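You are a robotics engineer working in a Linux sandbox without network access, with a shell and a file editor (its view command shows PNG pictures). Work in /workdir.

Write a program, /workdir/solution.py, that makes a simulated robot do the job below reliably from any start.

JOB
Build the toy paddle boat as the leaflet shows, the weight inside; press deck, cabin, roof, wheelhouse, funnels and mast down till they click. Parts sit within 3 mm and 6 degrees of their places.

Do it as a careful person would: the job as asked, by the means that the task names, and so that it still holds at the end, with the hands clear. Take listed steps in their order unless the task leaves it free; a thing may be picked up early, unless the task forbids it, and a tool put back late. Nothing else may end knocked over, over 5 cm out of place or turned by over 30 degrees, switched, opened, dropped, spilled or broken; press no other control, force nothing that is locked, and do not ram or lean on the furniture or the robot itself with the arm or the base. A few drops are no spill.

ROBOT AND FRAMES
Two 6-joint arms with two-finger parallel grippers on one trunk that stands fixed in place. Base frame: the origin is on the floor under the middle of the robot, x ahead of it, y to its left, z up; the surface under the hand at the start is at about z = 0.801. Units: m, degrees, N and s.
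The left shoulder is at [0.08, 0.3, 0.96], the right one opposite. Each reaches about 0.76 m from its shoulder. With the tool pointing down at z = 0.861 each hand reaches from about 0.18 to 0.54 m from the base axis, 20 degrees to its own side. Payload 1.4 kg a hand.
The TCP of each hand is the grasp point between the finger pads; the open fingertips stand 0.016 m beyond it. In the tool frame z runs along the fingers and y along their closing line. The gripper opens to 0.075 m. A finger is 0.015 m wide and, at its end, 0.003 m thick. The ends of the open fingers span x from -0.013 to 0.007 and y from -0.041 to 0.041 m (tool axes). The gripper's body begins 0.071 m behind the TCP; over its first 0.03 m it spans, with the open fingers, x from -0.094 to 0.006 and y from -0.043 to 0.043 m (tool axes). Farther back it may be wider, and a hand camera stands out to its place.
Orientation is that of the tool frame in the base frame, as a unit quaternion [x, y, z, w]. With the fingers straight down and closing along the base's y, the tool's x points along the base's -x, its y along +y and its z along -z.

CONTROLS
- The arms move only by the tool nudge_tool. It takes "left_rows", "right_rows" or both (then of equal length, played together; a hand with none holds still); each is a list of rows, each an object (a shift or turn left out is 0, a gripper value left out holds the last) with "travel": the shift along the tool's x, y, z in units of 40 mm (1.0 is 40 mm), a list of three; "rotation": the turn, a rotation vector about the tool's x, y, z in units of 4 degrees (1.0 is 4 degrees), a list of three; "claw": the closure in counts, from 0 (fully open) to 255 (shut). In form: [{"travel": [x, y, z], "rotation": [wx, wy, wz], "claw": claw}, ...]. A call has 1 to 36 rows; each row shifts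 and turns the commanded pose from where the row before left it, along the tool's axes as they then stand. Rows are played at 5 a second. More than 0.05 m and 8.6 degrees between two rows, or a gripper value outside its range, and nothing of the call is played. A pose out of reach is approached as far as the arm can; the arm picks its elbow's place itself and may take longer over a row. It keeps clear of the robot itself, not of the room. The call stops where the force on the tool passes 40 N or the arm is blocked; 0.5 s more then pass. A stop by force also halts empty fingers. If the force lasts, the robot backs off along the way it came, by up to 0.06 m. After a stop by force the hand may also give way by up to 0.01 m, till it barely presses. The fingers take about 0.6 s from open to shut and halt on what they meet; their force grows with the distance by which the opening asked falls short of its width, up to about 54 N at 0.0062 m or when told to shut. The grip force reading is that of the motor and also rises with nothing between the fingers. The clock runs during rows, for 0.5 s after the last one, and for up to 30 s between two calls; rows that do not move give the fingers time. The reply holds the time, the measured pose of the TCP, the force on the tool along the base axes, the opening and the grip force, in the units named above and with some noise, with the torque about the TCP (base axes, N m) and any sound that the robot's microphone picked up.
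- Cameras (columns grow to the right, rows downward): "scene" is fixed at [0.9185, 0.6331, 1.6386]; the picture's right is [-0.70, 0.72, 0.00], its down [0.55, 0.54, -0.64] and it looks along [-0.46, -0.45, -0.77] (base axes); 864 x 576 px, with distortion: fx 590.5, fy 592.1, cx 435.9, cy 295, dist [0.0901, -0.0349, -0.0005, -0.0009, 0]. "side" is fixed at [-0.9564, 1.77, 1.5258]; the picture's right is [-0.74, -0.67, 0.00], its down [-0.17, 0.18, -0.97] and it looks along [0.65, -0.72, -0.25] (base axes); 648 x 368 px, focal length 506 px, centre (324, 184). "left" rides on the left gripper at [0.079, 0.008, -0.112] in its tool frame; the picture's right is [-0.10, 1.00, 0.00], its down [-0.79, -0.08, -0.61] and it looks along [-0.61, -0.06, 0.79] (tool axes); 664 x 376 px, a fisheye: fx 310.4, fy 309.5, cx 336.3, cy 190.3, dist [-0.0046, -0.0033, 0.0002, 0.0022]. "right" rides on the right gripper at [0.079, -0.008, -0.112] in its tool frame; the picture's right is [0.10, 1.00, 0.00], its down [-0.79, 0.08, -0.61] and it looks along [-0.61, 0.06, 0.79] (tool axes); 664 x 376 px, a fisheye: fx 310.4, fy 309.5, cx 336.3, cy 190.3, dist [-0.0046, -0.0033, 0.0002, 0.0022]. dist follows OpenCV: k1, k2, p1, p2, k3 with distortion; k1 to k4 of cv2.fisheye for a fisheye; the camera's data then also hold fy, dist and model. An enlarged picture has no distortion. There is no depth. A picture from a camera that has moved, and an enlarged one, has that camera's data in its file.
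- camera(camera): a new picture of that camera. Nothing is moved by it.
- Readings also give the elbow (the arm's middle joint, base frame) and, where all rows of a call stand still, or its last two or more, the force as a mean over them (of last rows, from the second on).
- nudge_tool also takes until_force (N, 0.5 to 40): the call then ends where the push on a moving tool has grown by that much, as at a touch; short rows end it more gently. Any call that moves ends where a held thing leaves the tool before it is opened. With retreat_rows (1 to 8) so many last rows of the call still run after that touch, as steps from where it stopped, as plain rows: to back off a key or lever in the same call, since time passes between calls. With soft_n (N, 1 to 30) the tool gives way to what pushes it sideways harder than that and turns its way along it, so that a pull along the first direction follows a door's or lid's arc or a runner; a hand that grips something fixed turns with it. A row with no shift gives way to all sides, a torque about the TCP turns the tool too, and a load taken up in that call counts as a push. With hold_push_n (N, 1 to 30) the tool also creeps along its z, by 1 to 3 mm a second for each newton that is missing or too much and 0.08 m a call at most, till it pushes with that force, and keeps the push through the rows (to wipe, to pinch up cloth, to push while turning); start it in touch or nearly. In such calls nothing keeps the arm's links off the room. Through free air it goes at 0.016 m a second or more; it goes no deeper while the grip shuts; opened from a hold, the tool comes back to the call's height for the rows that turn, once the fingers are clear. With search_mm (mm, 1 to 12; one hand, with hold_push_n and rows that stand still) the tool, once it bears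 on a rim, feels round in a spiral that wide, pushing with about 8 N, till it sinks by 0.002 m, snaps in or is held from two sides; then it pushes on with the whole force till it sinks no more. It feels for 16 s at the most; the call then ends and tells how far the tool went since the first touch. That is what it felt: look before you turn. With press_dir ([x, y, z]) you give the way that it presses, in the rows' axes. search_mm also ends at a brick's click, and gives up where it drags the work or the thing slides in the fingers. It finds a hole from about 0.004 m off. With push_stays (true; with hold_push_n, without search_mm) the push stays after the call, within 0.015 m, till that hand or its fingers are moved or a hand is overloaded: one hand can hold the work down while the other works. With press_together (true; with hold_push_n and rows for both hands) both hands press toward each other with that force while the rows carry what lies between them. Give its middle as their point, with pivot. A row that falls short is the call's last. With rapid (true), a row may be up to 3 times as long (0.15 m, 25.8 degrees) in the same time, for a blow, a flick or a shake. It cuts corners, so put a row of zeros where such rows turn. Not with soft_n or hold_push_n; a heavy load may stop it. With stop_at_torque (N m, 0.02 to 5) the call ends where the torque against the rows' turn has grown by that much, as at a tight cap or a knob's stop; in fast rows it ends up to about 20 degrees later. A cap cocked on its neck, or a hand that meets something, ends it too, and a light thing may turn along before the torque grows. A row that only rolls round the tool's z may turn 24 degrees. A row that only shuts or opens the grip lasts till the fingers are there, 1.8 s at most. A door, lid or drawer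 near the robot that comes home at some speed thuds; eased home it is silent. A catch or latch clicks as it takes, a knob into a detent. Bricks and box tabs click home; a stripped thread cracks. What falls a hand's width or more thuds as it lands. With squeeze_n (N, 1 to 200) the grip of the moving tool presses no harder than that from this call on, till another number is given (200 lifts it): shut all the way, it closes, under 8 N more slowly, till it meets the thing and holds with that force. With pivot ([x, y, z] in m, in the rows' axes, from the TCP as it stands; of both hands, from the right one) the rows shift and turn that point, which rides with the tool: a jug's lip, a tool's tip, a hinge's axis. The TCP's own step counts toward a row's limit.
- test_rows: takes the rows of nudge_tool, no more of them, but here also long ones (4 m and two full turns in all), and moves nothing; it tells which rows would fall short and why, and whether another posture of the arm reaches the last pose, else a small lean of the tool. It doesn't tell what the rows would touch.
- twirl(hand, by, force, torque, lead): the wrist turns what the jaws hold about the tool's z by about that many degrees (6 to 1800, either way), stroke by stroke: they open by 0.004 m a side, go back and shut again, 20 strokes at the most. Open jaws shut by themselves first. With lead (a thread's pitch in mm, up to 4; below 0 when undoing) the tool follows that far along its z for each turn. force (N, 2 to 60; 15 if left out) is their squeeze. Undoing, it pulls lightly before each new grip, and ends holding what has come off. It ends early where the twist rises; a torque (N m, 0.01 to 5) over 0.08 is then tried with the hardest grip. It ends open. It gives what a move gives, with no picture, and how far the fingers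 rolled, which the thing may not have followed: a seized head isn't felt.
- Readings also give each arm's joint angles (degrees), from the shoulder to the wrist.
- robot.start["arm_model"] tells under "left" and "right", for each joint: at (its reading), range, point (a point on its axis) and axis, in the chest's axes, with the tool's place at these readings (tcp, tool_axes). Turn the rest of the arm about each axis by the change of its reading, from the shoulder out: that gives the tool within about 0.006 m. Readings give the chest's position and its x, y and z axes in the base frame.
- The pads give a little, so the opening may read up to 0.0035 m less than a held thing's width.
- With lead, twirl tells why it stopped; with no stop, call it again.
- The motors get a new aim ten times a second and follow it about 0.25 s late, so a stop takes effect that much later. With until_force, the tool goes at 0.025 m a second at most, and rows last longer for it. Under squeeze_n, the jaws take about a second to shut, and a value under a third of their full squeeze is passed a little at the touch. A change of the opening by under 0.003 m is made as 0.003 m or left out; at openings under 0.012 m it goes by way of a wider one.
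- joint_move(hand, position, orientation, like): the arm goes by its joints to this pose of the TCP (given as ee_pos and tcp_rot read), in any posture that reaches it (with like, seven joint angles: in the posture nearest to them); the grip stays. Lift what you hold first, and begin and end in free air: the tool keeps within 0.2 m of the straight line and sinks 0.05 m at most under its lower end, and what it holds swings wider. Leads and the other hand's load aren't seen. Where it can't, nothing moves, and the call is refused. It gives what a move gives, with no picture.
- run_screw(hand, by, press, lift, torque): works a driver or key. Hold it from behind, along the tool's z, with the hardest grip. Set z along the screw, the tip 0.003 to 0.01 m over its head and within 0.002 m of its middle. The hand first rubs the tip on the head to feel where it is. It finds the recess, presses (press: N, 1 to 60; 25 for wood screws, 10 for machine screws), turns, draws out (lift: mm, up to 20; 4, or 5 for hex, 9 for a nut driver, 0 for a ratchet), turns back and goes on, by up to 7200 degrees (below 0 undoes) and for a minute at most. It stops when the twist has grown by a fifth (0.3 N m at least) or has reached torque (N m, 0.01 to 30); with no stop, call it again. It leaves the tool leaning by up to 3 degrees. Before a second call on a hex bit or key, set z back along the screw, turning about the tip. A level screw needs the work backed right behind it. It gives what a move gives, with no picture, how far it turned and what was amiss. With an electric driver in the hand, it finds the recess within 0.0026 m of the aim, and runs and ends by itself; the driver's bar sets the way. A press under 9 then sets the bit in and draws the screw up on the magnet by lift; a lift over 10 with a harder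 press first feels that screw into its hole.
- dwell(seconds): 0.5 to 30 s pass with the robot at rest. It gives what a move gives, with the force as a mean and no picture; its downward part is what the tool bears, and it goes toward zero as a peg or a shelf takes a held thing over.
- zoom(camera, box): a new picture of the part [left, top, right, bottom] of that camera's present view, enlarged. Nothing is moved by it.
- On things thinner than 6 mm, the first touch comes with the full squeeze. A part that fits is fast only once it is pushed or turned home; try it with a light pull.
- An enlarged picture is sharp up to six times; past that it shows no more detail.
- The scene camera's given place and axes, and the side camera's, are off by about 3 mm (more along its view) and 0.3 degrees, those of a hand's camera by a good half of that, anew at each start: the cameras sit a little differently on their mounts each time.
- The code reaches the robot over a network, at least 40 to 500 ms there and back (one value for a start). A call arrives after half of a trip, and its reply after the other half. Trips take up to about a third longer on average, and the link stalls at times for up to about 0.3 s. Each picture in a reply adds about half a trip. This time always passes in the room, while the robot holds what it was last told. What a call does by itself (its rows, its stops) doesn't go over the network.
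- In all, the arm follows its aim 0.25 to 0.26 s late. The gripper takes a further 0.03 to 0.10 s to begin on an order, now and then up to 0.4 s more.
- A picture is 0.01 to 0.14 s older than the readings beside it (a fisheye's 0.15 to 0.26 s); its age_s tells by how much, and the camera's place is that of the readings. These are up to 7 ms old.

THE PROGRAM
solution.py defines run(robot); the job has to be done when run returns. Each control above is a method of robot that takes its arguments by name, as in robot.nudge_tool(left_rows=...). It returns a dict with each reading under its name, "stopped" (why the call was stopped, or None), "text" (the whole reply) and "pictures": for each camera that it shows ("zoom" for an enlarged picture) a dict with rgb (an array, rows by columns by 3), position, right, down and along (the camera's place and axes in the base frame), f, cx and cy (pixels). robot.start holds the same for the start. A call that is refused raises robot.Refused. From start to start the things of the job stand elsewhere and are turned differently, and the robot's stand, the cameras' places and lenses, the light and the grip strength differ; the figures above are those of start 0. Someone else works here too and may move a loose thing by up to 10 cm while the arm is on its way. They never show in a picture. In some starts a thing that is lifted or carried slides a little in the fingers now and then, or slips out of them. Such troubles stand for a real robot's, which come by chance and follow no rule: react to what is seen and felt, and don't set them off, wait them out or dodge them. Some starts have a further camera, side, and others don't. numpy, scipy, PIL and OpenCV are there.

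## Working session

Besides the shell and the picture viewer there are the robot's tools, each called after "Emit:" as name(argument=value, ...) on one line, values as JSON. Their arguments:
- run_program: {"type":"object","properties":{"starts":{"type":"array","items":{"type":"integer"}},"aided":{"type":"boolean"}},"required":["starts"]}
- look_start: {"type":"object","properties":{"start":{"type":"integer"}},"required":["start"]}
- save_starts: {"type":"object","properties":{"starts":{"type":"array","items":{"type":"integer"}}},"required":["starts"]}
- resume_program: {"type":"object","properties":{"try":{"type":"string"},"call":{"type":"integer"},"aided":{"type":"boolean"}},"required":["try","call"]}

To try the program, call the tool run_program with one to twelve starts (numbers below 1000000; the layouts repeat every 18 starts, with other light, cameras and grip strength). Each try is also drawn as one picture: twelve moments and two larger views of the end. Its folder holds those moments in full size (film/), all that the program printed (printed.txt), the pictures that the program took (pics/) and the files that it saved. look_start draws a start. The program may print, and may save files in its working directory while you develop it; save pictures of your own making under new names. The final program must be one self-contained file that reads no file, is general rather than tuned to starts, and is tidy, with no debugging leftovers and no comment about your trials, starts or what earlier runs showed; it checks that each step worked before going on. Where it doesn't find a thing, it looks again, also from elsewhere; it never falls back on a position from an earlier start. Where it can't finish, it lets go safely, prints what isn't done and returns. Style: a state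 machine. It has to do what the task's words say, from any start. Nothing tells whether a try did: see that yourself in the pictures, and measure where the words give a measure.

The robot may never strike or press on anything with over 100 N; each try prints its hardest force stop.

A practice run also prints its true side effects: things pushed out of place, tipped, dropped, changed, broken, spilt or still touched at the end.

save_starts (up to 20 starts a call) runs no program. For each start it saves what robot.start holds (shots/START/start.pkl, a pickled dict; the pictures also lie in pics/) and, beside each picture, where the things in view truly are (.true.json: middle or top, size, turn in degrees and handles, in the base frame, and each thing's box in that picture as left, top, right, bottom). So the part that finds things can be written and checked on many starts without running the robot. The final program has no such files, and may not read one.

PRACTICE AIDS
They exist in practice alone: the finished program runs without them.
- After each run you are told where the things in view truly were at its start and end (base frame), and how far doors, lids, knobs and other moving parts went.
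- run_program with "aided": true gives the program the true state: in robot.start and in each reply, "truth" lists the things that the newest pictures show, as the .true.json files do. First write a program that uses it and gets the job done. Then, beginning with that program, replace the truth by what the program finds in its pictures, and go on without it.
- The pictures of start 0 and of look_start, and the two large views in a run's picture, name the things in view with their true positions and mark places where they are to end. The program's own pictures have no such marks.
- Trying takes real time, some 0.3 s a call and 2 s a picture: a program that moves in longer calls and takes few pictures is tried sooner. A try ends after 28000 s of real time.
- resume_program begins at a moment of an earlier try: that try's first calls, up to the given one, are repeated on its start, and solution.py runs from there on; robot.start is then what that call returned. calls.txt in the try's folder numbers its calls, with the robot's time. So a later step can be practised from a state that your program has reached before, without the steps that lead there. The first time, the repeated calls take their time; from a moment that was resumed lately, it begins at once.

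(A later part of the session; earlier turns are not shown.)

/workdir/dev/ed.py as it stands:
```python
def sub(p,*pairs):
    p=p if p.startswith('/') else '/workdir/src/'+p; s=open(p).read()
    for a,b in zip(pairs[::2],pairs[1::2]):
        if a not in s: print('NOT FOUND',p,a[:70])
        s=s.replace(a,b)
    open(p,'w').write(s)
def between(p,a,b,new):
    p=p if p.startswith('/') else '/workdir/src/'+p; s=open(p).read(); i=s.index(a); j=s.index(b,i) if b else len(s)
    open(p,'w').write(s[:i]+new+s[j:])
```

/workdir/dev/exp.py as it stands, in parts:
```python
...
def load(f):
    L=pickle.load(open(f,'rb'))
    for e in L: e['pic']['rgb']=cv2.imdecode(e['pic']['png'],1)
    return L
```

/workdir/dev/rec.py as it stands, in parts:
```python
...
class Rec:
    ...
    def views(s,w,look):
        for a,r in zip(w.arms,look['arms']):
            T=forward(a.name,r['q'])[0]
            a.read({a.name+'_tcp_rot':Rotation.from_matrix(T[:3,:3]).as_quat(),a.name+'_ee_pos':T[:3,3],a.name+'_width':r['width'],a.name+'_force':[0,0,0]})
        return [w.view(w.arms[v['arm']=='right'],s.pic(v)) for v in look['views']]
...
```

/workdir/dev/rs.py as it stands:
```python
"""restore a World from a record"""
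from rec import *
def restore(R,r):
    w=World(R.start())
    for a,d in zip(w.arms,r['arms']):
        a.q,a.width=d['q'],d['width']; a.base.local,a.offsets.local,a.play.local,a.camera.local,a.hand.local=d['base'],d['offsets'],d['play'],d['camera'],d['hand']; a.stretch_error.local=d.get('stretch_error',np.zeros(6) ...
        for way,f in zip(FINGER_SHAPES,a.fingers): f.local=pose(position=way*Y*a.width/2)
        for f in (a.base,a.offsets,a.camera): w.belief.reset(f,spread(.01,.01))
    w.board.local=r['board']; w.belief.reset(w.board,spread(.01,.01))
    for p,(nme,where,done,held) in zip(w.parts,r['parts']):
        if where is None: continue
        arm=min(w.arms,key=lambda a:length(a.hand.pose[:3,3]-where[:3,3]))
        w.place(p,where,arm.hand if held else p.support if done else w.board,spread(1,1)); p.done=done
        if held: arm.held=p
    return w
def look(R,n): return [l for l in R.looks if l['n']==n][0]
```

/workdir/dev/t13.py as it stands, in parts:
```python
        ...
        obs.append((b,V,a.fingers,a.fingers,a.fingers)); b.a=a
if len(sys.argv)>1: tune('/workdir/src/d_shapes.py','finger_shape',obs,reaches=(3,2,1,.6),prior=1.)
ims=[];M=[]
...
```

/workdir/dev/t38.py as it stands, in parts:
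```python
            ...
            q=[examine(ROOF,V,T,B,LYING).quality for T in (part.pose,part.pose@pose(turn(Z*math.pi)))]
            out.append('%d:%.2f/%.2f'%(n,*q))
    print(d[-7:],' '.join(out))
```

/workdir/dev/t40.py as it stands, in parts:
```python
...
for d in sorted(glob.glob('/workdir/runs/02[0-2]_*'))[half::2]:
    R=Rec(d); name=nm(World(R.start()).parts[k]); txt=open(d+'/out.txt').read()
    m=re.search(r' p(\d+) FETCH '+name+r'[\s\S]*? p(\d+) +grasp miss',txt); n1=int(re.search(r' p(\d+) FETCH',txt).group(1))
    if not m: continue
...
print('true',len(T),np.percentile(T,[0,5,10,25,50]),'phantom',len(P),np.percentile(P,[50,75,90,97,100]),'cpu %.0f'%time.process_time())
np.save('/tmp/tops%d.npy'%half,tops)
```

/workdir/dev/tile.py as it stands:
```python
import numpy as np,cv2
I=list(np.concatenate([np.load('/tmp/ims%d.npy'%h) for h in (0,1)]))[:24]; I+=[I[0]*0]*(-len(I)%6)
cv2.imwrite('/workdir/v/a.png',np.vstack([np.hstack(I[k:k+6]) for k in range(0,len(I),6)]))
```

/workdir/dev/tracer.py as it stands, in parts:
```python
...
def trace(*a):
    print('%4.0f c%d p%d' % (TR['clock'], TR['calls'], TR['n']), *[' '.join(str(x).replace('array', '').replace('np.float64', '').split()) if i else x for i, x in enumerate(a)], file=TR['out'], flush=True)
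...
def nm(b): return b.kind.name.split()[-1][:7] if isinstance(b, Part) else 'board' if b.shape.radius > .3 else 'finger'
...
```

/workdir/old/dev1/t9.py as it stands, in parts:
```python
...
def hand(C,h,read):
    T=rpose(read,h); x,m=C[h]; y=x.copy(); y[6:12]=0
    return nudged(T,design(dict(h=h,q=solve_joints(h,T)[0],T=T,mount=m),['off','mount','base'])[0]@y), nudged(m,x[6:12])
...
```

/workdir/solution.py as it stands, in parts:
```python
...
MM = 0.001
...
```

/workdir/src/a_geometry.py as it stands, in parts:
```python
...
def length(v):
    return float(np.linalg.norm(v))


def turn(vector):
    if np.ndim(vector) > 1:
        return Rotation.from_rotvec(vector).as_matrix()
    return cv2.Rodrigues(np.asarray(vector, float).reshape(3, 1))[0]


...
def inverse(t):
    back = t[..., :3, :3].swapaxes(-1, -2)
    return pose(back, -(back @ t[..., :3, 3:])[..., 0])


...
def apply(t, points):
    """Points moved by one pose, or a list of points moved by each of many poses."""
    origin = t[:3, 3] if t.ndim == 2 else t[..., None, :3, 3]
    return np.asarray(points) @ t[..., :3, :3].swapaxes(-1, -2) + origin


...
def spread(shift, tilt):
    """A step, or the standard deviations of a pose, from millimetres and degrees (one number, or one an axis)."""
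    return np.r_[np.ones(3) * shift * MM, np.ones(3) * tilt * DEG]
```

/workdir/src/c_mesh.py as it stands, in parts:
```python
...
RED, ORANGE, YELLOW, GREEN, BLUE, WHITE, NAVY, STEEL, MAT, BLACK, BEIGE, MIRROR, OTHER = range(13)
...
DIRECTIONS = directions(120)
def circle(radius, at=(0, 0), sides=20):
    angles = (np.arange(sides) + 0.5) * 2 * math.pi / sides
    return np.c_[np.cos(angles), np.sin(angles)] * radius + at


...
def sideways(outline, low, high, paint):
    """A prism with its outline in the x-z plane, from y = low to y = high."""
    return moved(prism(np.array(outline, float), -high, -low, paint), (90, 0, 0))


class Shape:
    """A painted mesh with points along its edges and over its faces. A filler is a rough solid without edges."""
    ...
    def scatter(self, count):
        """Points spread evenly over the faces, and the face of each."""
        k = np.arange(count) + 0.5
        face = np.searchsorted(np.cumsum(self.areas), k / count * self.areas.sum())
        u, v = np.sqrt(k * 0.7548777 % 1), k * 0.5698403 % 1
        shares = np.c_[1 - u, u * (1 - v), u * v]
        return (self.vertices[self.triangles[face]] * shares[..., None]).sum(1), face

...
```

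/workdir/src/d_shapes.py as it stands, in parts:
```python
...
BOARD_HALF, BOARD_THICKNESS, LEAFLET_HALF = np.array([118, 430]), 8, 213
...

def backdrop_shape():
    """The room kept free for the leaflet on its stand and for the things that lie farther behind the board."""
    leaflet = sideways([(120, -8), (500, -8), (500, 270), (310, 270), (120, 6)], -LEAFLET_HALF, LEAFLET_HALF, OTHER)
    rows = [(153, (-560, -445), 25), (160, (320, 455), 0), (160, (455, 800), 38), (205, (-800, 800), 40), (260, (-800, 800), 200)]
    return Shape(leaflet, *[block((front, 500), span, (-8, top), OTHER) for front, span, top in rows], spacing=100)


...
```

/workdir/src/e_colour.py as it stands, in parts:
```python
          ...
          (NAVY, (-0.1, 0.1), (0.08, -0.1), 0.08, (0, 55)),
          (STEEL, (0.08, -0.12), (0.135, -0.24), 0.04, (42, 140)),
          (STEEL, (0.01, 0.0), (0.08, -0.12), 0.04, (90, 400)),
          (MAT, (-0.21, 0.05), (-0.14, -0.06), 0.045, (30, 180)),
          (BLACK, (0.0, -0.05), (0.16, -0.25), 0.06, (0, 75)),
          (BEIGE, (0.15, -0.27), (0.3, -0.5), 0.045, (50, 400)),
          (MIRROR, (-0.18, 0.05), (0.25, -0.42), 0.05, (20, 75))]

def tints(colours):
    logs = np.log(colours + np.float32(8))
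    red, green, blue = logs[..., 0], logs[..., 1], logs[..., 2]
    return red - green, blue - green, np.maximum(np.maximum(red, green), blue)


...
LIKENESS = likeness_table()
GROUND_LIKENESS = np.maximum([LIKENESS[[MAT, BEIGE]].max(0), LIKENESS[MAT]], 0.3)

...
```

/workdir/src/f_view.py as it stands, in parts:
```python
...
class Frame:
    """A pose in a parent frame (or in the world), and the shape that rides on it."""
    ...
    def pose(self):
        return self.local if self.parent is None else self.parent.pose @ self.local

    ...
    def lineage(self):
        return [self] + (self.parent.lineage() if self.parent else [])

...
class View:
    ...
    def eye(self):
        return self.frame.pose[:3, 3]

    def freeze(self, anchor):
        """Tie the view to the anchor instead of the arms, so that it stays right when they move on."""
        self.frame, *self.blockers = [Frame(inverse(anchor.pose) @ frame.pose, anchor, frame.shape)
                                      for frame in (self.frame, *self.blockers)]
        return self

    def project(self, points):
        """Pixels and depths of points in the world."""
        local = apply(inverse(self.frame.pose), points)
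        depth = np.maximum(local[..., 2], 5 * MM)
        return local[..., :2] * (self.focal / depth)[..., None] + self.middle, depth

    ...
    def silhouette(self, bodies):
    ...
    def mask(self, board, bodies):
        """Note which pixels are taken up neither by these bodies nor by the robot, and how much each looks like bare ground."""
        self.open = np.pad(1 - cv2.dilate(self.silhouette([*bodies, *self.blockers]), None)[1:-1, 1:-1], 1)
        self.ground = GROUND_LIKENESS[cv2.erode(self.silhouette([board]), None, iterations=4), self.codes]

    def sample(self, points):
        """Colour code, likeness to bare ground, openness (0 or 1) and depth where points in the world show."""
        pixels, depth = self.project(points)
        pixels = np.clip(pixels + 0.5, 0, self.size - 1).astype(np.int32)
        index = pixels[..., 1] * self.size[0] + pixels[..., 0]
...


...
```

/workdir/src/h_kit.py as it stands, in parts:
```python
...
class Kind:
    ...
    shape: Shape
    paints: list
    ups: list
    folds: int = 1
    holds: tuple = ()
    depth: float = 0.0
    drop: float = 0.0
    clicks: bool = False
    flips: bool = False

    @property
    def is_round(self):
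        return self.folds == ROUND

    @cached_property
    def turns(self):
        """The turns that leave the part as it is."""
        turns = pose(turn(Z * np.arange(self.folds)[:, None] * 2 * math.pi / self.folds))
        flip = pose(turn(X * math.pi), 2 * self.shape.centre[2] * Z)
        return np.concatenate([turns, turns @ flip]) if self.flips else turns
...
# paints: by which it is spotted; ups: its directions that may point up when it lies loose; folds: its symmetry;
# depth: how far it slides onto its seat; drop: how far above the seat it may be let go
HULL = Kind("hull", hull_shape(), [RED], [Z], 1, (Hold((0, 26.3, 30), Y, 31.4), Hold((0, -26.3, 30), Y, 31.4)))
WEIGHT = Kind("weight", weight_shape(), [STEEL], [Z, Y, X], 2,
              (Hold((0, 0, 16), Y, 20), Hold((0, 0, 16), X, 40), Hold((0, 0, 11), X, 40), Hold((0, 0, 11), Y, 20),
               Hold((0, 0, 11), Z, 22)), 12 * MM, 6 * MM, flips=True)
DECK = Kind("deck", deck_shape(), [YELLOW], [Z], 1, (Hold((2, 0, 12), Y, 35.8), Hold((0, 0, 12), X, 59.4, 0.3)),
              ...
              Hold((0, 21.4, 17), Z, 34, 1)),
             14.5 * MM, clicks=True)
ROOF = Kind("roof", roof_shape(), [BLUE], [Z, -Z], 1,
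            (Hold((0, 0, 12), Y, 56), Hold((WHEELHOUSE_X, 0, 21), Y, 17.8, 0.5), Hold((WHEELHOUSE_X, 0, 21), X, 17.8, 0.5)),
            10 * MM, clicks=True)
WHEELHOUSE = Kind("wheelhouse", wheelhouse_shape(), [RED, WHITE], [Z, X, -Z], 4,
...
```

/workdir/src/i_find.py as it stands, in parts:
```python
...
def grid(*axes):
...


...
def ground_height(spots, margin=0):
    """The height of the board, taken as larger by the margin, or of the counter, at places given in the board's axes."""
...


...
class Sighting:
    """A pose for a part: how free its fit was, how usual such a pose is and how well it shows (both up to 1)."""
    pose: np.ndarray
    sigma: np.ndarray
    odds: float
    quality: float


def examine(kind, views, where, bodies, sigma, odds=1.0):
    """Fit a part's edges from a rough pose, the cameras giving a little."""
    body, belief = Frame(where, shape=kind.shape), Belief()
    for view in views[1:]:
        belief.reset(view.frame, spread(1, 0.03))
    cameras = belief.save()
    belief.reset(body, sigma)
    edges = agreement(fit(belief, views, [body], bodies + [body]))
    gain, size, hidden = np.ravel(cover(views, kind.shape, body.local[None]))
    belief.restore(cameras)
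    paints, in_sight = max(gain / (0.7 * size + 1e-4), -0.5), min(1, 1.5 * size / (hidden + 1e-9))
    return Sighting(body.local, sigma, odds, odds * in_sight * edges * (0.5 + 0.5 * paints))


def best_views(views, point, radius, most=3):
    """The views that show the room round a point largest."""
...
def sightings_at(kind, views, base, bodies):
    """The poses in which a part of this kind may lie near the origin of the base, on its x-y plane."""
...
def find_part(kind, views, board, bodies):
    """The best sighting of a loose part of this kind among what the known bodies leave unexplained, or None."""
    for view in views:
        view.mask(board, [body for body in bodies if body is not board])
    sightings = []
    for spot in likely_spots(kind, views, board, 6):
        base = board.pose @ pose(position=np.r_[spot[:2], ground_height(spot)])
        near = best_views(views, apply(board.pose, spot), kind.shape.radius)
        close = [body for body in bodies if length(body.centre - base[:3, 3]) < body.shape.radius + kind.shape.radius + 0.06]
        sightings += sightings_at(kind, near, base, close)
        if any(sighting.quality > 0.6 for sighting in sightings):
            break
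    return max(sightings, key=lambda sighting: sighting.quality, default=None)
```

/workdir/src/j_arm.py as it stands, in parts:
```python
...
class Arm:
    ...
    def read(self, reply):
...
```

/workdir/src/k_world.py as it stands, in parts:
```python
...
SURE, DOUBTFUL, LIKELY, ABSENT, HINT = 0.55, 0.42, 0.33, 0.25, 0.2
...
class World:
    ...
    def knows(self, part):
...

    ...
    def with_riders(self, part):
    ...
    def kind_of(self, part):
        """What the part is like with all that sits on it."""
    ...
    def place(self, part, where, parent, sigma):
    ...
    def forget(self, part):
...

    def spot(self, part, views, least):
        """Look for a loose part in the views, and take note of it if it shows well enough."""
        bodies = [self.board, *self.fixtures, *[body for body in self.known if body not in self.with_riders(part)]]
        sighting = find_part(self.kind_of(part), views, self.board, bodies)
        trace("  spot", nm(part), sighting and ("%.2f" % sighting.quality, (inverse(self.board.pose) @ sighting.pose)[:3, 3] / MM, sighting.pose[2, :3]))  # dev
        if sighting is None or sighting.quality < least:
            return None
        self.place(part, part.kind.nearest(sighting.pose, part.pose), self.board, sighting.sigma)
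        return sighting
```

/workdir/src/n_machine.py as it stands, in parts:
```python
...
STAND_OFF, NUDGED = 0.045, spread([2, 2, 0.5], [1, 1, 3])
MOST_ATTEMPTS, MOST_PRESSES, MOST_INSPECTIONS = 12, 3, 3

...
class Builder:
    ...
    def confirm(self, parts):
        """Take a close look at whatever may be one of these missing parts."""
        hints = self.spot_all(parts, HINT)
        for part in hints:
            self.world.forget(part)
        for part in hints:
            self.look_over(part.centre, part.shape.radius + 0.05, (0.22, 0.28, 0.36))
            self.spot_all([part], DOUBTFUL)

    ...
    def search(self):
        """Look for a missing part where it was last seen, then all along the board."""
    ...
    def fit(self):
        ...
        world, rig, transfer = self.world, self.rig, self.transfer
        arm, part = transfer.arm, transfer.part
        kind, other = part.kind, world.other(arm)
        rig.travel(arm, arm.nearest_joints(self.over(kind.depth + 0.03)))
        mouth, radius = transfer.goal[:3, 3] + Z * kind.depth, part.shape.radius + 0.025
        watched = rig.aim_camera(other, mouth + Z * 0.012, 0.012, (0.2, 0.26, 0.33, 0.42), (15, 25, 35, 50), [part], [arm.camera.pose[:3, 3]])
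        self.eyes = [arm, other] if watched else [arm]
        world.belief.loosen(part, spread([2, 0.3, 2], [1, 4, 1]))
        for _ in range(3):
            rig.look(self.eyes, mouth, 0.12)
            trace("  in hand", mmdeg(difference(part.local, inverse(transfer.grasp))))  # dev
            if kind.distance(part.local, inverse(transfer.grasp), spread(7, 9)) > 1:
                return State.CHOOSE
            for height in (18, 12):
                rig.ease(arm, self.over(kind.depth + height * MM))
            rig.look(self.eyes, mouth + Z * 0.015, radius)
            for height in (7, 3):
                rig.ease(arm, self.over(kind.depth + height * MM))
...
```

View /workdir/v/a.png

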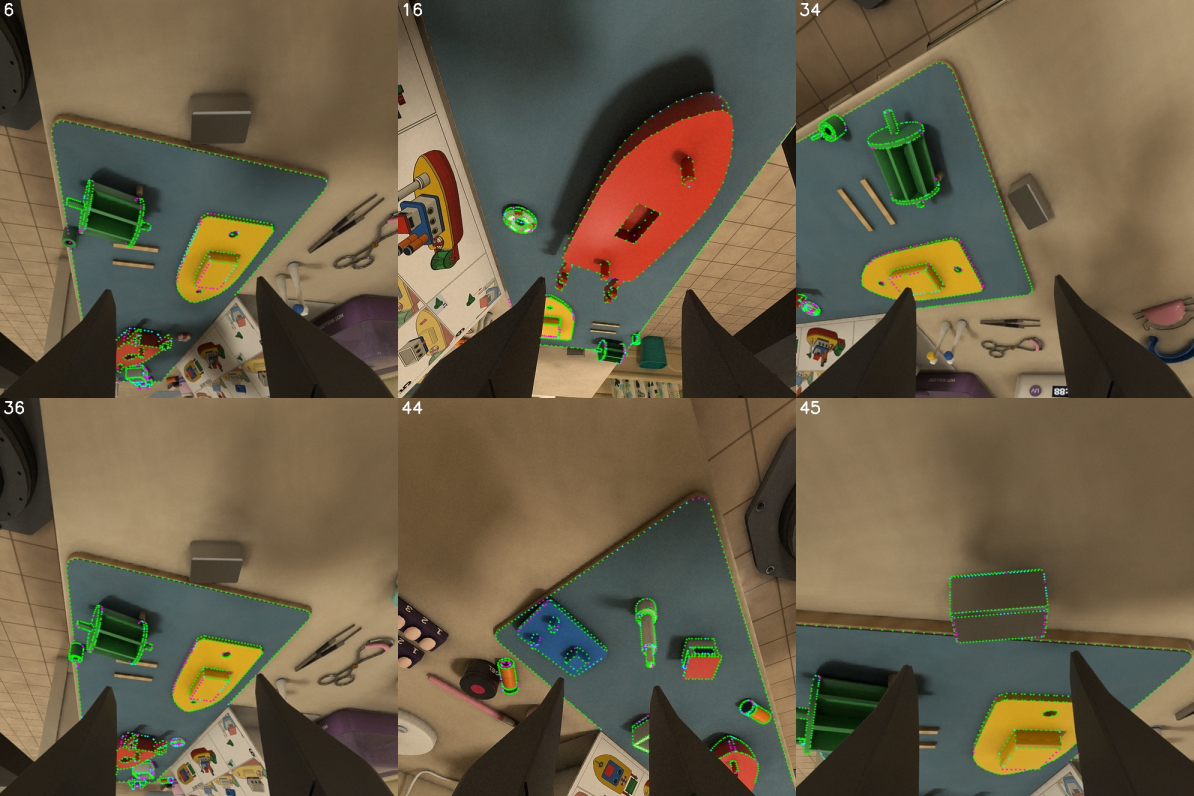

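```bash
cd /workdir/dev && cat > t41.py <<'E'
"""counter colours against the weight's"""
from rs import *
import matplotlib; matplotlib.use('Agg'); import matplotlib.pyplot as P
C=[];W=[]
for d in sorted(glob.glob('/workdir/runs/02[1-2]_*'))+glob.glob('/workdir/runs/018_start17'):
    R=Rec(d)
    for l in [l for l in R.looks if 4<l['n']<=8 or d.endswith('53') and l['n'] in (34,36,45)]:
        try: w=restore(R,l); v=R.views(w,l)[0]
        except Exception as e: print(d,e); break
        v.mask(w.board,w.known)
        pts=np.vstack([grid(np.arange(-.1,.1,.01),np.r_[np.arange(.5,.56,.01),np.arange(-.52,-.45,.01)],[-.008]).reshape(-1,3)])
        def get(pts):
            px,_=v.project(apply(w.board.pose,pts)); ok=v.sample(apply(w.board.pose,pts))[2]>0; px=px[ok].astype(int)
            return np.array(tints(cv2.GaussianBlur(v.rgb,(3,3),.7)[px[:,1],px[:,0]]*v.gain)).T
        C.append(get(pts))
        if d[-2:] in('53','17'): W.append(get(grid(np.arange(-.015,.01,.002),np.arange(.451,.46,.002),[.012,.004]).reshape(-1,3)))
C=np.vstack(C);W=np.vstack(W);T=np.vstack([np.load('/tmp/tops%d.npy'%h) for h in (0,1)])
f,a=P.subplots(1,3,figsize=(15,5))
for A,c,s in((C,'y',2),(W,'k',3),(T,'r',9)):
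    a[0].scatter(A[:,0],A[:,1],s,c); a[1].scatter(A[:,0],np.exp(A[:,2])-8,s,c); a[2].scatter(A[:,1],np.exp(A[:,2])-8,s,c)
a[0].axis([-.05,.35,-.6,.05]); a[1].set_xlim(-.05,.35); a[2].set_xlim(-.6,.05)
for x in a: x.grid()
f.tight_layout(); f.savefig('/workdir/v/a.png',dpi=70)
E
timeout 300 python t41.py
```

```text
Traceback (most recent call last):
  File "/workdir/dev/t41.py", line 3, in <module>
    import matplotlib; matplotlib.use('Agg'); import matplotlib.pyplot as P
    ^^^^^^^^^^^^^^^^^
ModuleNotFoundError: No module named 'matplotlib'
```

View /workdir/v/a.png

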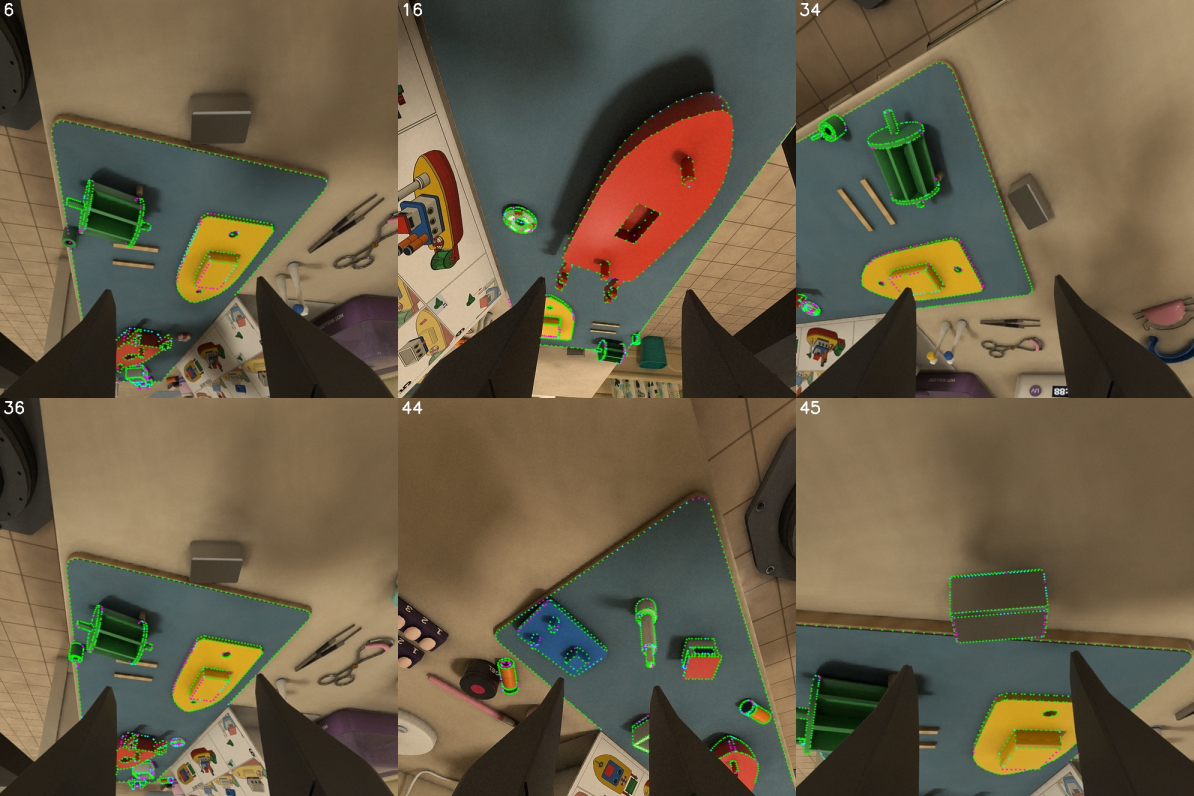

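```bash
cd /workdir/dev && python - <<'E'
s=open('t41.py').read()
s=s.replace("import matplotlib; matplotlib.use('Agg'); import matplotlib.pyplot as P\n","")
s=s[:s.index("f,a=P.subplots")]+'''
ims=[]
for i,j,xr,yr in((0,1,(-.05,.35),(-.6,.05)),(0,2,(-.05,.35),(0,220)),(1,2,(-.6,.05),(0,220))):
    im=np.full((380,380,3),255,np.uint8)
    def px(x,y): return int((x-xr[0])/(xr[1]-xr[0])*380),int(380-(y-yr[0])/(yr[1]-yr[0])*380)
    for x in np.arange(-.6,.4,.1): cv2.line(im,px(x,yr[0]),px(x,yr[1]),(200,200,200)); cv2.putText(im,'%.1f'%x,(px(x,0)[0],375),0,.4,(0,0,0))
    for y in (np.arange(-.6,.1,.1) if j==1 else range(0,220,40)): cv2.line(im,px(xr[0],y),px(xr[1],y),(200,200,200)); cv2.putText(im,'%.1f'%y,(2,px(0,y)[1]),0,.4,(0,0,0))
    for A,c,r in((C,(0,190,190),1),(W,(0,0,0),1),(T,(0,0,255),2)):
        for p in A: cv2.circle(im,px(p[i],p[j] if j==1 else np.exp(p[2])-8),r,c,-1)
    ims.append(im)
cv2.imwrite('/workdir/v/a.png',np.hstack(ims))
'''
open('t41.py','w').write(s)
E
timeout 300 python t41.py
```

```text
(no output)
```

View /workdir/v/a.png

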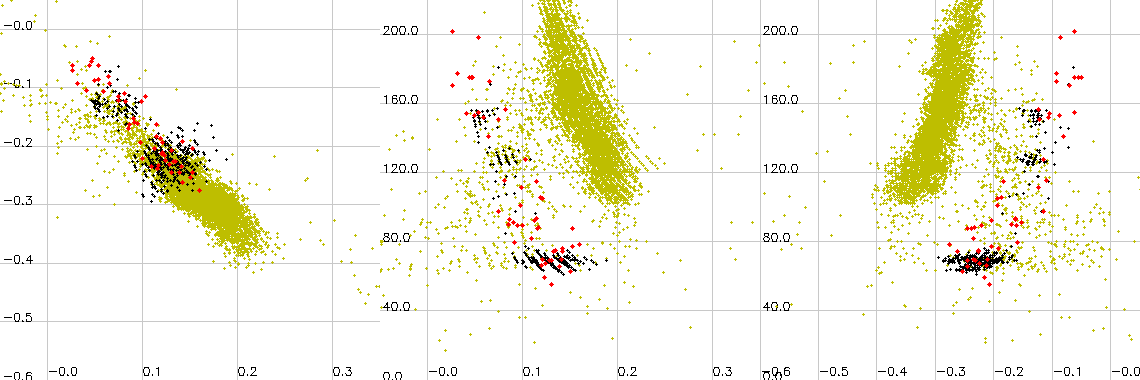

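```bash
cd /workdir && cat dev/ed.py && cat > /tmp/e.py <<'E'
import sys; sys.path.insert(0,'/workdir/dev'); from ed import *
sub('e_colour.py',"""          (STEEL, (0.08, -0.12), (0.135, -0.24), 0.04, (42, 140)),
          (STEEL, (0.01, 0.0), (0.08, -0.12), 0.04, (90, 400)),
""","""          (STEEL, (0.09, -0.15), (0.15, -0.26), 0.04, (42, 95)),
          (STEEL, (0.01, 0.0), (0.1, -0.17), 0.04, (85, 400)),
""","""          (BEIGE, (0.15, -0.27), (0.3, -0.5), 0.045, (50, 400)),
""","""          (BEIGE, (0.13, -0.25), (0.2, -0.35), 0.045, (130, 400)),
          (BEIGE, (0.2, -0.35), (0.3, -0.5), 0.045, (60, 400)),
""","GROUND_LIKENESS = np.maximum([LIKENESS[[MAT, BEIGE]].max(0), LIKENESS[MAT]], 0.3)",
"""COUNTER, BOARD, PAPER = range(3)
GROUND_LIKENESS = np.maximum([LIKENESS[paints].max(0) for paints in ([MAT, BEIGE], [MAT], [MAT, BEIGE, WHITE, STEEL])], 0.3)""")
sub('f_view.py',"""        self.ground = GROUND_LIKENESS[cv2.erode(self.silhouette([board]), None, iterations=4), self.codes]
""","""        on_board = cv2.erode(self.silhouette([board]), None, iterations=4)
        on_paper = cv2.dilate(self.silhouette([Frame(board.pose, shape=LEAFLET_SHAPE)]), None, iterations=6)
        self.ground = GROUND_LIKENESS[np.where(on_board, BOARD, np.where(on_paper, PAPER, COUNTER)), self.codes]
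""")
sub('d_shapes.py','''def backdrop_shape():
    """The room kept free for the leaflet on its stand and for the things that lie farther behind the board."""
    leaflet = sideways([(120, -8), (500, -8), (500, 270), (310, 270), (120, 6)], -LEAFLET_HALF, LEAFLET_HALF, OTHER)
''','''LEAFLET_SHAPE = Shape(sideways([(120, -8), (500, -8), (500, 270), (310, 270), (120, 6)], -LEAFLET_HALF, LEAFLET_HALF, OTHER),
                      spacing=100)


def backdrop_shape():
    """The room kept free for the leaflet on its stand and for the things that lie farther behind the board."""
''',"Shape(leaflet, *[block","Shape(*LEAFLET_SHAPE.solids, *[block")
sub('i_find.py',"""        base = board.pose @ pose(position=np.r_[spot[:2], ground_height(spot)])
        near = best_views(views, apply(board.pose, spot), kind.shape.radius)
        close = [body for body in bodies if length(body.centre - base[:3, 3]) < body.shape.radius + kind.shape.radius + 0.06]
        sightings += sightings_at(kind, near, base, close)
""","""        point, radius = apply(board.pose, spot), kind.shape.radius
        near = best_views(views, point, radius)
        close = [body for body in bodies if length(body.centre - point) < body.shape.radius + radius + 0.06]
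        for height in {float(ground_height(spot, margin)) for margin in (-5 * MM, 20 * MM)}:
            for sighting in sightings_at(kind, near, board.pose @ pose(position=np.r_[spot[:2], height]), close):
                if ground_height(apply(inverse(board.pose) @ sighting.pose, kind.shape.centre), 3 * MM) == height:
                    sightings.append(sighting)
""")
E
python /tmp/e.py && dev/both t40.py && cd dev && python tile.py
```

```text
def sub(p,*pairs):
    p=p if p.startswith('/') else '/workdir/src/'+p; s=open(p).read()
    for a,b in zip(pairs[::2],pairs[1::2]):
        if a not in s: print('NOT FOUND',p,a[:70])
        s=s.replace(a,b)
    open(p,'w').write(s)
def between(p,a,b,new):
    p=p if p.startswith('/') else '/workdir/src/'+p; s=open(p).read(); i=s.index(a); j=s.index(b,i) if b else len(s)
    open(p,'w').write(s[:i]+new+s[j:])
/020_start2 [0.25 0.63 0.72] [0.31 0.38 0.3  0.27 0.26 0.27 0.16 0.25 0.24 0.23 0.25]
021_start23 [0.66] [0.19 0.28 0.32 0.33 0.  ]
021_start31 [0.66] [0.24 0.25 0.13 0.26 0.35]
022_start36 [0.6  0.63] [0.24 0.34 0.3  0.36]
022_start38 [-0.35] [0.21 0.35 0.22 0.34 0.11 0.15 0.   0.22]
true 20 [-0.35  0.22  0.51  0.6   0.66] phantom 86 [0.23 0.27 0.33 0.35 0.38] cpu 78
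/020_start9 [0.47 0.63] [0.23 0.45 0.17 0.14 0.13 0.   0.  ]
021_start25 [0.68] [0.37 0.22 0.2  0.23 0.2  0.  ]
021_start30 [0.59] [0.23 0.15 0.15 0.29 0.   0.24 0.33]
021_start34 [0.77] [0.33 0.23 0.34 0.22]
/021_start6 [0.62 0.64 0.73 0.75 0.7 ] [0.25 0.28 0.35 0.3  0.01 0.19 0.09 0.19 0.2  0.39 0.31 0.25 0.23 0.29]
022_start37 [0.74] [0.27 0.25 0.35 0.27 0.3  0.   0.   0.28 0.12 0.13 0.23 0.17 0.2  0.22]
022_start40 [0.44 0.61 0.56] [0.17 0.19 0.19 0.28 0.   0.01 0.25]
022_start44 [0.56 0.65] [0.35 0.18 0.22 0.34 0.   0.  ]
022_start53 [0.49 0.63] [0.26 0.26 0.2  0.13 0.   0.27 0.   0.34 0.   0.14 0.   0.26 0.07 0.12]
true 31 [0.44 0.48 0.51 0.57 0.64] phantom 121 [0.21 0.26 0.31 0.35 0.45] cpu 94
```

View /workdir/v/a.png

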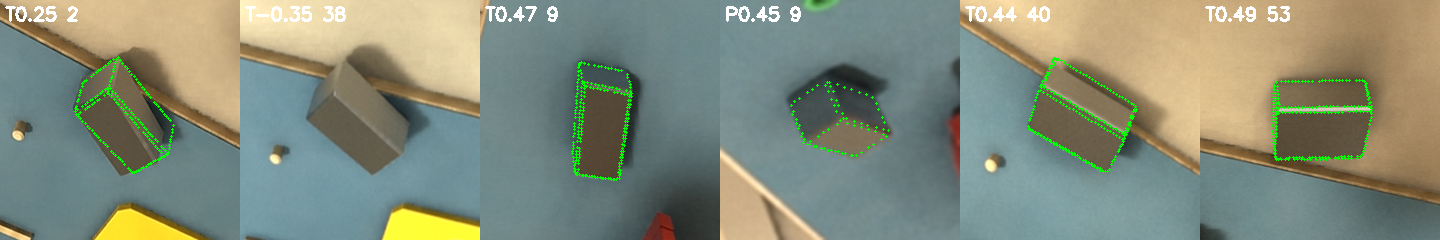

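```bash
cd /workdir && cat > /tmp/e.py <<'E'
import sys; sys.path.insert(0,'/workdir/dev'); from ed import *
between('i_find.py','    Of steel only the top counts','def climb','''    The sides of steel mirror the ground, so they count only where they speak for it.
    """
    points, paints, shown = shape.patches
    points = apply(poses, points)
    mirrors = (paints == STEEL) & (shown[np.argmax(poses[:, 2, :3] @ DIRECTIONS.T, 1)] < 0.5 * shown.max())
    gain, size, hidden = np.zeros((3, len(poses)))
    for view in views:
        codes, ground, is_open, depth = view.sample(points)
        towards = ((view.eye - points.mean(1))[:, None] @ poses[:, :3, :3])[:, 0]
        evidence = LIKENESS[paints, codes] - ground
        weight = shown[np.argmax(towards @ DIRECTIONS.T, 1)] * (~mirrors | (evidence > 0)) / depth**2
        gain += (weight * is_open * evidence).sum(1)
        size += (weight * is_open).sum(1)
        hidden += (weight * (1 - is_open)).sum(1)
    return gain, size, hidden


''')
E
python /tmp/e.py && dev/both t40.py && cd dev && python tile.py
```

```text
/020_start2 [0.74 0.64 0.71] [0.31 0.43 0.21 0.3  0.32 0.24 0.11 0.26 0.19 0.17 0.26]
021_start23 [0.66] [0.22 0.34 0.27 0.28 0.  ]
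021_start29 [0.6] [0.21 0.21 0.24 0.33 0.  ]
021_start31 [0.66] [0.24 0.26 0.12 0.45 0.32]
022_start36 [0.6  0.63] [0.28 0.34 0.29 0.35]
022_start38 [0.66] [0.25 0.37 0.19 0.3  0.13 0.17 0.   0.21]
022_start41 [0.65] [0.25 0.33 0.25 0.25 0.  ]
022_start43 [] [0.38 0.2  0.31 0.22 0.23]
true 20 [0.52 0.53 0.57 0.62 0.65] phantom 86 [0.23 0.28 0.33 0.37 0.45] cpu 90
/020_start9 [0.47 0.62] [0.11 0.43 0.19 0.13 0.16 0.01 0.  ]
021_start30 [0.58] [0.25 0.15 0.2  0.27 0.   0.23 0.34]
/021_start6 [0.62 0.64 0.71 0.73 0.69] [0.25 0.15 0.37 0.3  0.   0.2  0.08 0.21 0.23 0.43 0.31 0.27 0.22 0.28]
022_start42 [0.59 0.41 0.73] [0.23 0.31 0.27 0.21 0.01 0.15 0.  ]
022_start44 [0.55 0.65] [0.38 0.21 0.26 0.36 0.01 0.  ]
true 31 [0.41 0.47 0.47 0.58 0.63] phantom 121 [0.21 0.27 0.29 0.36 0.43] cpu 110
```

```bash
cd /workdir/dev && cat > t42.py <<'E'
"""weight upright against on its side"""
from rs import *
import re
half=int(sys.argv[1])
for d in (sorted(glob.glob('/workdir/runs/02[1-2]_*'))+glob.glob('/workdir/runs/018_start17'))[half::2]:
    R=Rec(d); txt=open(d+'/out.txt').read()
    m=re.search(r' p(\d+) +grasp miss',txt[txt.index('PLAN weight'):]); n=int(m.group(1)); row=[]
    for l in [l for l in R.looks if n-1<=l['n']<=n+6]:
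        w=restore(R,l); V=[v.freeze(w.board) for v in R.views(w,l)]; part=w.parts[1]
        if not w.knows(part): continue
        bodies=[w.board,*[b for b in w.known if b is not part]]
        for v in V: v.mask(w.board,bodies[1:])
        mid=pose(position=part.shape.centre); q=[]
        for T in (np.eye(4),mid@pose(turn(X*math.pi/2))@inverse(mid)):
            q.append(examine(part.kind,V,part.pose@T,bodies,spread(2,3)).quality)
        row.append('%.2f/%.2f'%tuple(q))
    print(d[-11:],' '.join(row))
E
./both t42.py
```

```text
021_start19 0.65/0.59 0.71/0.68 0.58/0.43 0.30/0.20 0.04/0.03
021_start23 0.66/0.46 0.73/0.53 0.04/0.01 0.00/0.00 0.00/0.00
021_start29 0.44/0.20 0.37/0.18 0.21/0.17 0.41/0.35 0.19/0.12
021_start31 0.65/0.55 0.69/0.57 0.03/0.03 0.01/0.01 0.00/0.00
021_start33 0.48/0.31 0.44/0.34 0.15/0.11 0.05/0.03 0.00/0.00
021_start39 0.72/0.47 0.68/0.46 0.05/0.03 0.01/0.01 0.01/0.00
022_start36 0.75/0.64 0.76/0.72 0.48/0.38 0.54/0.46 0.00/0.00
022_start38 0.65/0.43 0.73/0.46 0.09/0.07 0.12/0.06 0.02/0.02
022_start41 0.68/0.49 0.74/0.50 0.15/0.08 0.01/0.00 0.00/0.00
022_start43 0.80/0.35 0.75/0.40 0.10/0.08 0.00/0.00 0.00/0.00
022_start45 0.78/0.58 0.76/0.57 0.00/0.00 0.01/0.00 0.01/0.00
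022_start47 0.47/0.26 0.33/0.20 0.27/0.15 0.28/0.15 0.17/0.15
018_start17 0.64/0.49 0.69/0.47 0.05/0.23 0.00/0.08 0.00/0.07
021_start22 0.51/0.35 0.52/0.38 0.00/0.00 0.03/0.02 0.00/0.00
021_start25 0.77/0.44 0.75/0.39 0.06/0.05 0.00/0.00 0.00/0.00
021_start30 0.60/0.55 0.63/0.55 0.00/0.00 0.00/0.00 0.00/0.00
021_start32 0.70/0.43 0.57/0.49 0.00/0.00 0.00/0.00 0.00/0.00
021_start34 0.70/0.53 0.61/0.48 0.67/0.59 0.02/0.01 0.00/0.00
/021_start6 0.73/0.49 0.77/0.47 0.14/0.09 0.00/0.00 0.00/0.00
022_start37 0.68/0.63 0.69/0.65 0.63/0.54 0.29/0.26 0.03/0.03
022_start40 0.51/0.44 0.57/0.44 0.00/0.00 0.01/0.01 0.01/0.01
022_start42 0.77/0.41 0.73/0.50 0.09/0.06 0.00/0.00 0.00/0.00
022_start44 0.58/0.41 0.57/0.36 0.28/0.20 0.38/0.22 0.37/0.31
022_start46 0.66/0.61 0.69/0.66 0.53/0.48 0.12/0.08 0.00/0.01
022_start53 0.56/0.63 0.62/0.68 0.26/0.42 0.47/0.57 0.48/0.64
```

```bash
cd /workdir && cat > /tmp/e.py <<'E'
import sys; sys.path.insert(0,'/workdir/dev'); from ed import *
sub('h_kit.py',"""    flips: bool = False

""","""    flips: bool = False
    lookalike: tuple = ()

""","12 * MM, 6 * MM, flips=True)","12 * MM, 6 * MM, flips=True, lookalike=(90, 0, 0))",
"""             14.5 * MM, clicks=True)
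ROOF""","""             14.5 * MM, clicks=True, lookalike=(180, 0, 0))
ROOF""","""            10 * MM, clicks=True)""","""            10 * MM, clicks=True, lookalike=(0, 0, 180))""",
"""drop: how far above the seat it may be let go
""","""drop: how far above the seat it may be let go;
# flips: it is the same upside down; lookalike: a turn, in degrees, after which it looks nearly but not quite the same
""")
sub('i_find.py','''    """A pose for a part: how free its fit was, how usual such a pose is and how well it shows (both up to 1)."""''',
'''    """A pose for a part: how free its fit was, how usual such a pose is, and how well its edges and all of it show."""''',
"""    odds: float
""","""    odds: float
    edges: float
""","Sighting(body.local, sigma, odds, odds","Sighting(body.local, sigma, odds, edges, odds")
sub('k_world.py','''    def spot(self, part, views, least):
        """Look for a loose part in the views, and take note of it if it shows well enough."""
        bodies = [self.board, *self.fixtures, *[body for body in self.known if body not in self.with_riders(part)]]
        sighting = find_part(self.kind_of(part), views, self.board, bodies)
''','''    def all_but(self, part):
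        return [self.board, *self.fixtures, *[body for body in self.known if part not in body.lineage()]]

    def tell_apart(self, part, views):
        """Where a part looks much the same when turned another way, keep the way that suits the views better."""
        if part.kind.lookalike and self.knows(part):
            middle, bodies = pose(position=part.shape.centre), self.all_but(part)
            other_way = part.pose @ middle @ pose(turn(np.radians(part.kind.lookalike))) @ inverse(middle)
            for view in views:
                view.mask(self.board, [])
            kept, turned = (examine(part.kind, views, where, bodies, spread(2, 3)) for where in (part.pose, other_way))
            trace("  apart", nm(part), "%.2f %.2f" % (kept.edges, turned.edges))  # dev
            if turned.edges > max(kept.edges + 0.02, LIKELY):
                self.place(part, turned.pose, part.parent, turned.sigma)

    def spot(self, part, views, least):
        """Look for a loose part in the views, and take note of it if it shows well enough."""
        sighting = find_part(self.kind_of(part), views, self.board, self.all_but(part))
''')
sub('n_machine.py',"""                world.forget(part)

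    def fetch""","""                world.forget(part)
        world.tell_apart(part, world.album[-1:])

    def fetch""","""        for _ in range(3):
            rig.look(self.eyes, mouth, 0.12)""","""        for tried in range(3):
            rig.look(self.eyes, mouth, 0.12)""")
E
python /tmp/e.py && cd dev && cat > t42.py <<'E'
"""lookalikes at fetch and fit looks"""
from rs import *
import re, k_world
half=int(sys.argv[1]); out=[]
k_world.trace=lambda *a: out.append(a[-1]); k_world.nm=nm
M={}
for d in (sorted(glob.glob('/workdir/runs/02[1-2]_*')))[half::2]:
  R=Rec(d); txt=open(d+'/out.txt').read()
  for k,name in ((1,'weight'),(5,'cabin'),(6,'roof')):
    if 'PLAN '+name not in txt: continue
    m=re.search(r' p(\d+) +grasp miss',txt[txt.index('PLAN '+name):]); n=int(m.group(1)); out.clear()
    for l in [l for l in R.looks if n-1<=l['n']<=n+4]:
        w=restore(R,l); part=w.parts[k]; where=part.pose; V=R.views(w,l)
        for a,r in zip(w.arms,l['arms']): a.hand.local=r['hand']
        V=[v.freeze(w.board) for v in V]
        w.tell_apart(part,V)
    m=np.array([float(o.split()[0])-float(o.split()[1]) for o in out]); M.setdefault(name,[]).append(m[:4])
    if m.min()<.03: print(d[-11:],name,out)
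for k in M: print(k,np.percentile([m for m in M[k] if len(m)==4],[0,10,50],axis=0))
E
./both t42.py
```

```text
021_start19 weight ['0.73 0.65', '0.77 0.76', '0.61 0.45', '0.74 0.49']
021_start33 cabin ['0.31 0.29', '0.29 0.27', '0.24 0.34', '0.85 0.73', '0.85 0.72']
weight [[0.07 0.01 0.12 0.11]
 [0.08 0.07 0.12 0.14]
 [0.21 0.22 0.16 0.18]]
cabin [[ 0.02  0.02 -0.1   0.08]
 [ 0.11  0.12  0.13  0.11]
 [ 0.13  0.15  0.18  0.14]]
roof [[0.1  0.09 0.11 0.11]
 [0.11 0.1  0.17 0.14]
 [0.16 0.17 0.24 0.24]]
022_start53 weight ['0.63 0.70', '0.70 0.75', '0.44 0.71', '0.61 0.75']
weight [[-0.07 -0.05 -0.27 -0.14]
 [ 0.04  0.03  0.06  0.14]
 [ 0.15  0.12  0.12  0.16]]
cabin [[0.11 0.11 0.12 0.08]
 [0.11 0.12 0.13 0.12]
 [0.16 0.17 0.24 0.21]]
roof [[0.07 0.11 0.06 0.08]
 [0.09 0.11 0.1  0.12]
 [0.15 0.15 0.13 0.18]]
```

```bash
cd /workdir && cat > /tmp/e.py <<'E'
import sys; sys.path.insert(0,'/workdir/dev'); from ed import *
sub('k_world.py',"max(kept.edges + 0.02, LIKELY)","max(kept.edges + 0.03, DOUBTFUL)")
sub('n_machine.py',"""        for tried in range(3):
            rig.look(self.eyes, mouth, 0.12)
""","""        for _ in range(3):
            rig.look(self.eyes, mouth, 0.12)
            world.tell_apart(part, world.album[-len(self.eyes):])
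""","MOST_INSPECTIONS = 12, 3, 3","MOST_INSPECTIONS = 16, 3, 3")
E
python /tmp/e.py; cat dev/lg; dev/lg 022 42 'PLAN flag' 'move|aim |travel' | cut -c1-200 | head -75
```

```text
#!/bin/bash
# lg RUN START [from-pattern] [exclude-regex]
f=$(printf "/workdir/runs/%03d_start%s/out.txt" $1 $2)
sed -n "/${3:-CHOOSE}/,\$p" $f | grep -Ev "${4:- move | look | aim | travel |opening|CHOOSE| CHECK }" | sed -E 's/ +/ /g; s/\. /  /g; s/ +/ /g' | cut -c1-170sed: can't read /workdir/runs/018_start42/out.txt: No such file or directory
```

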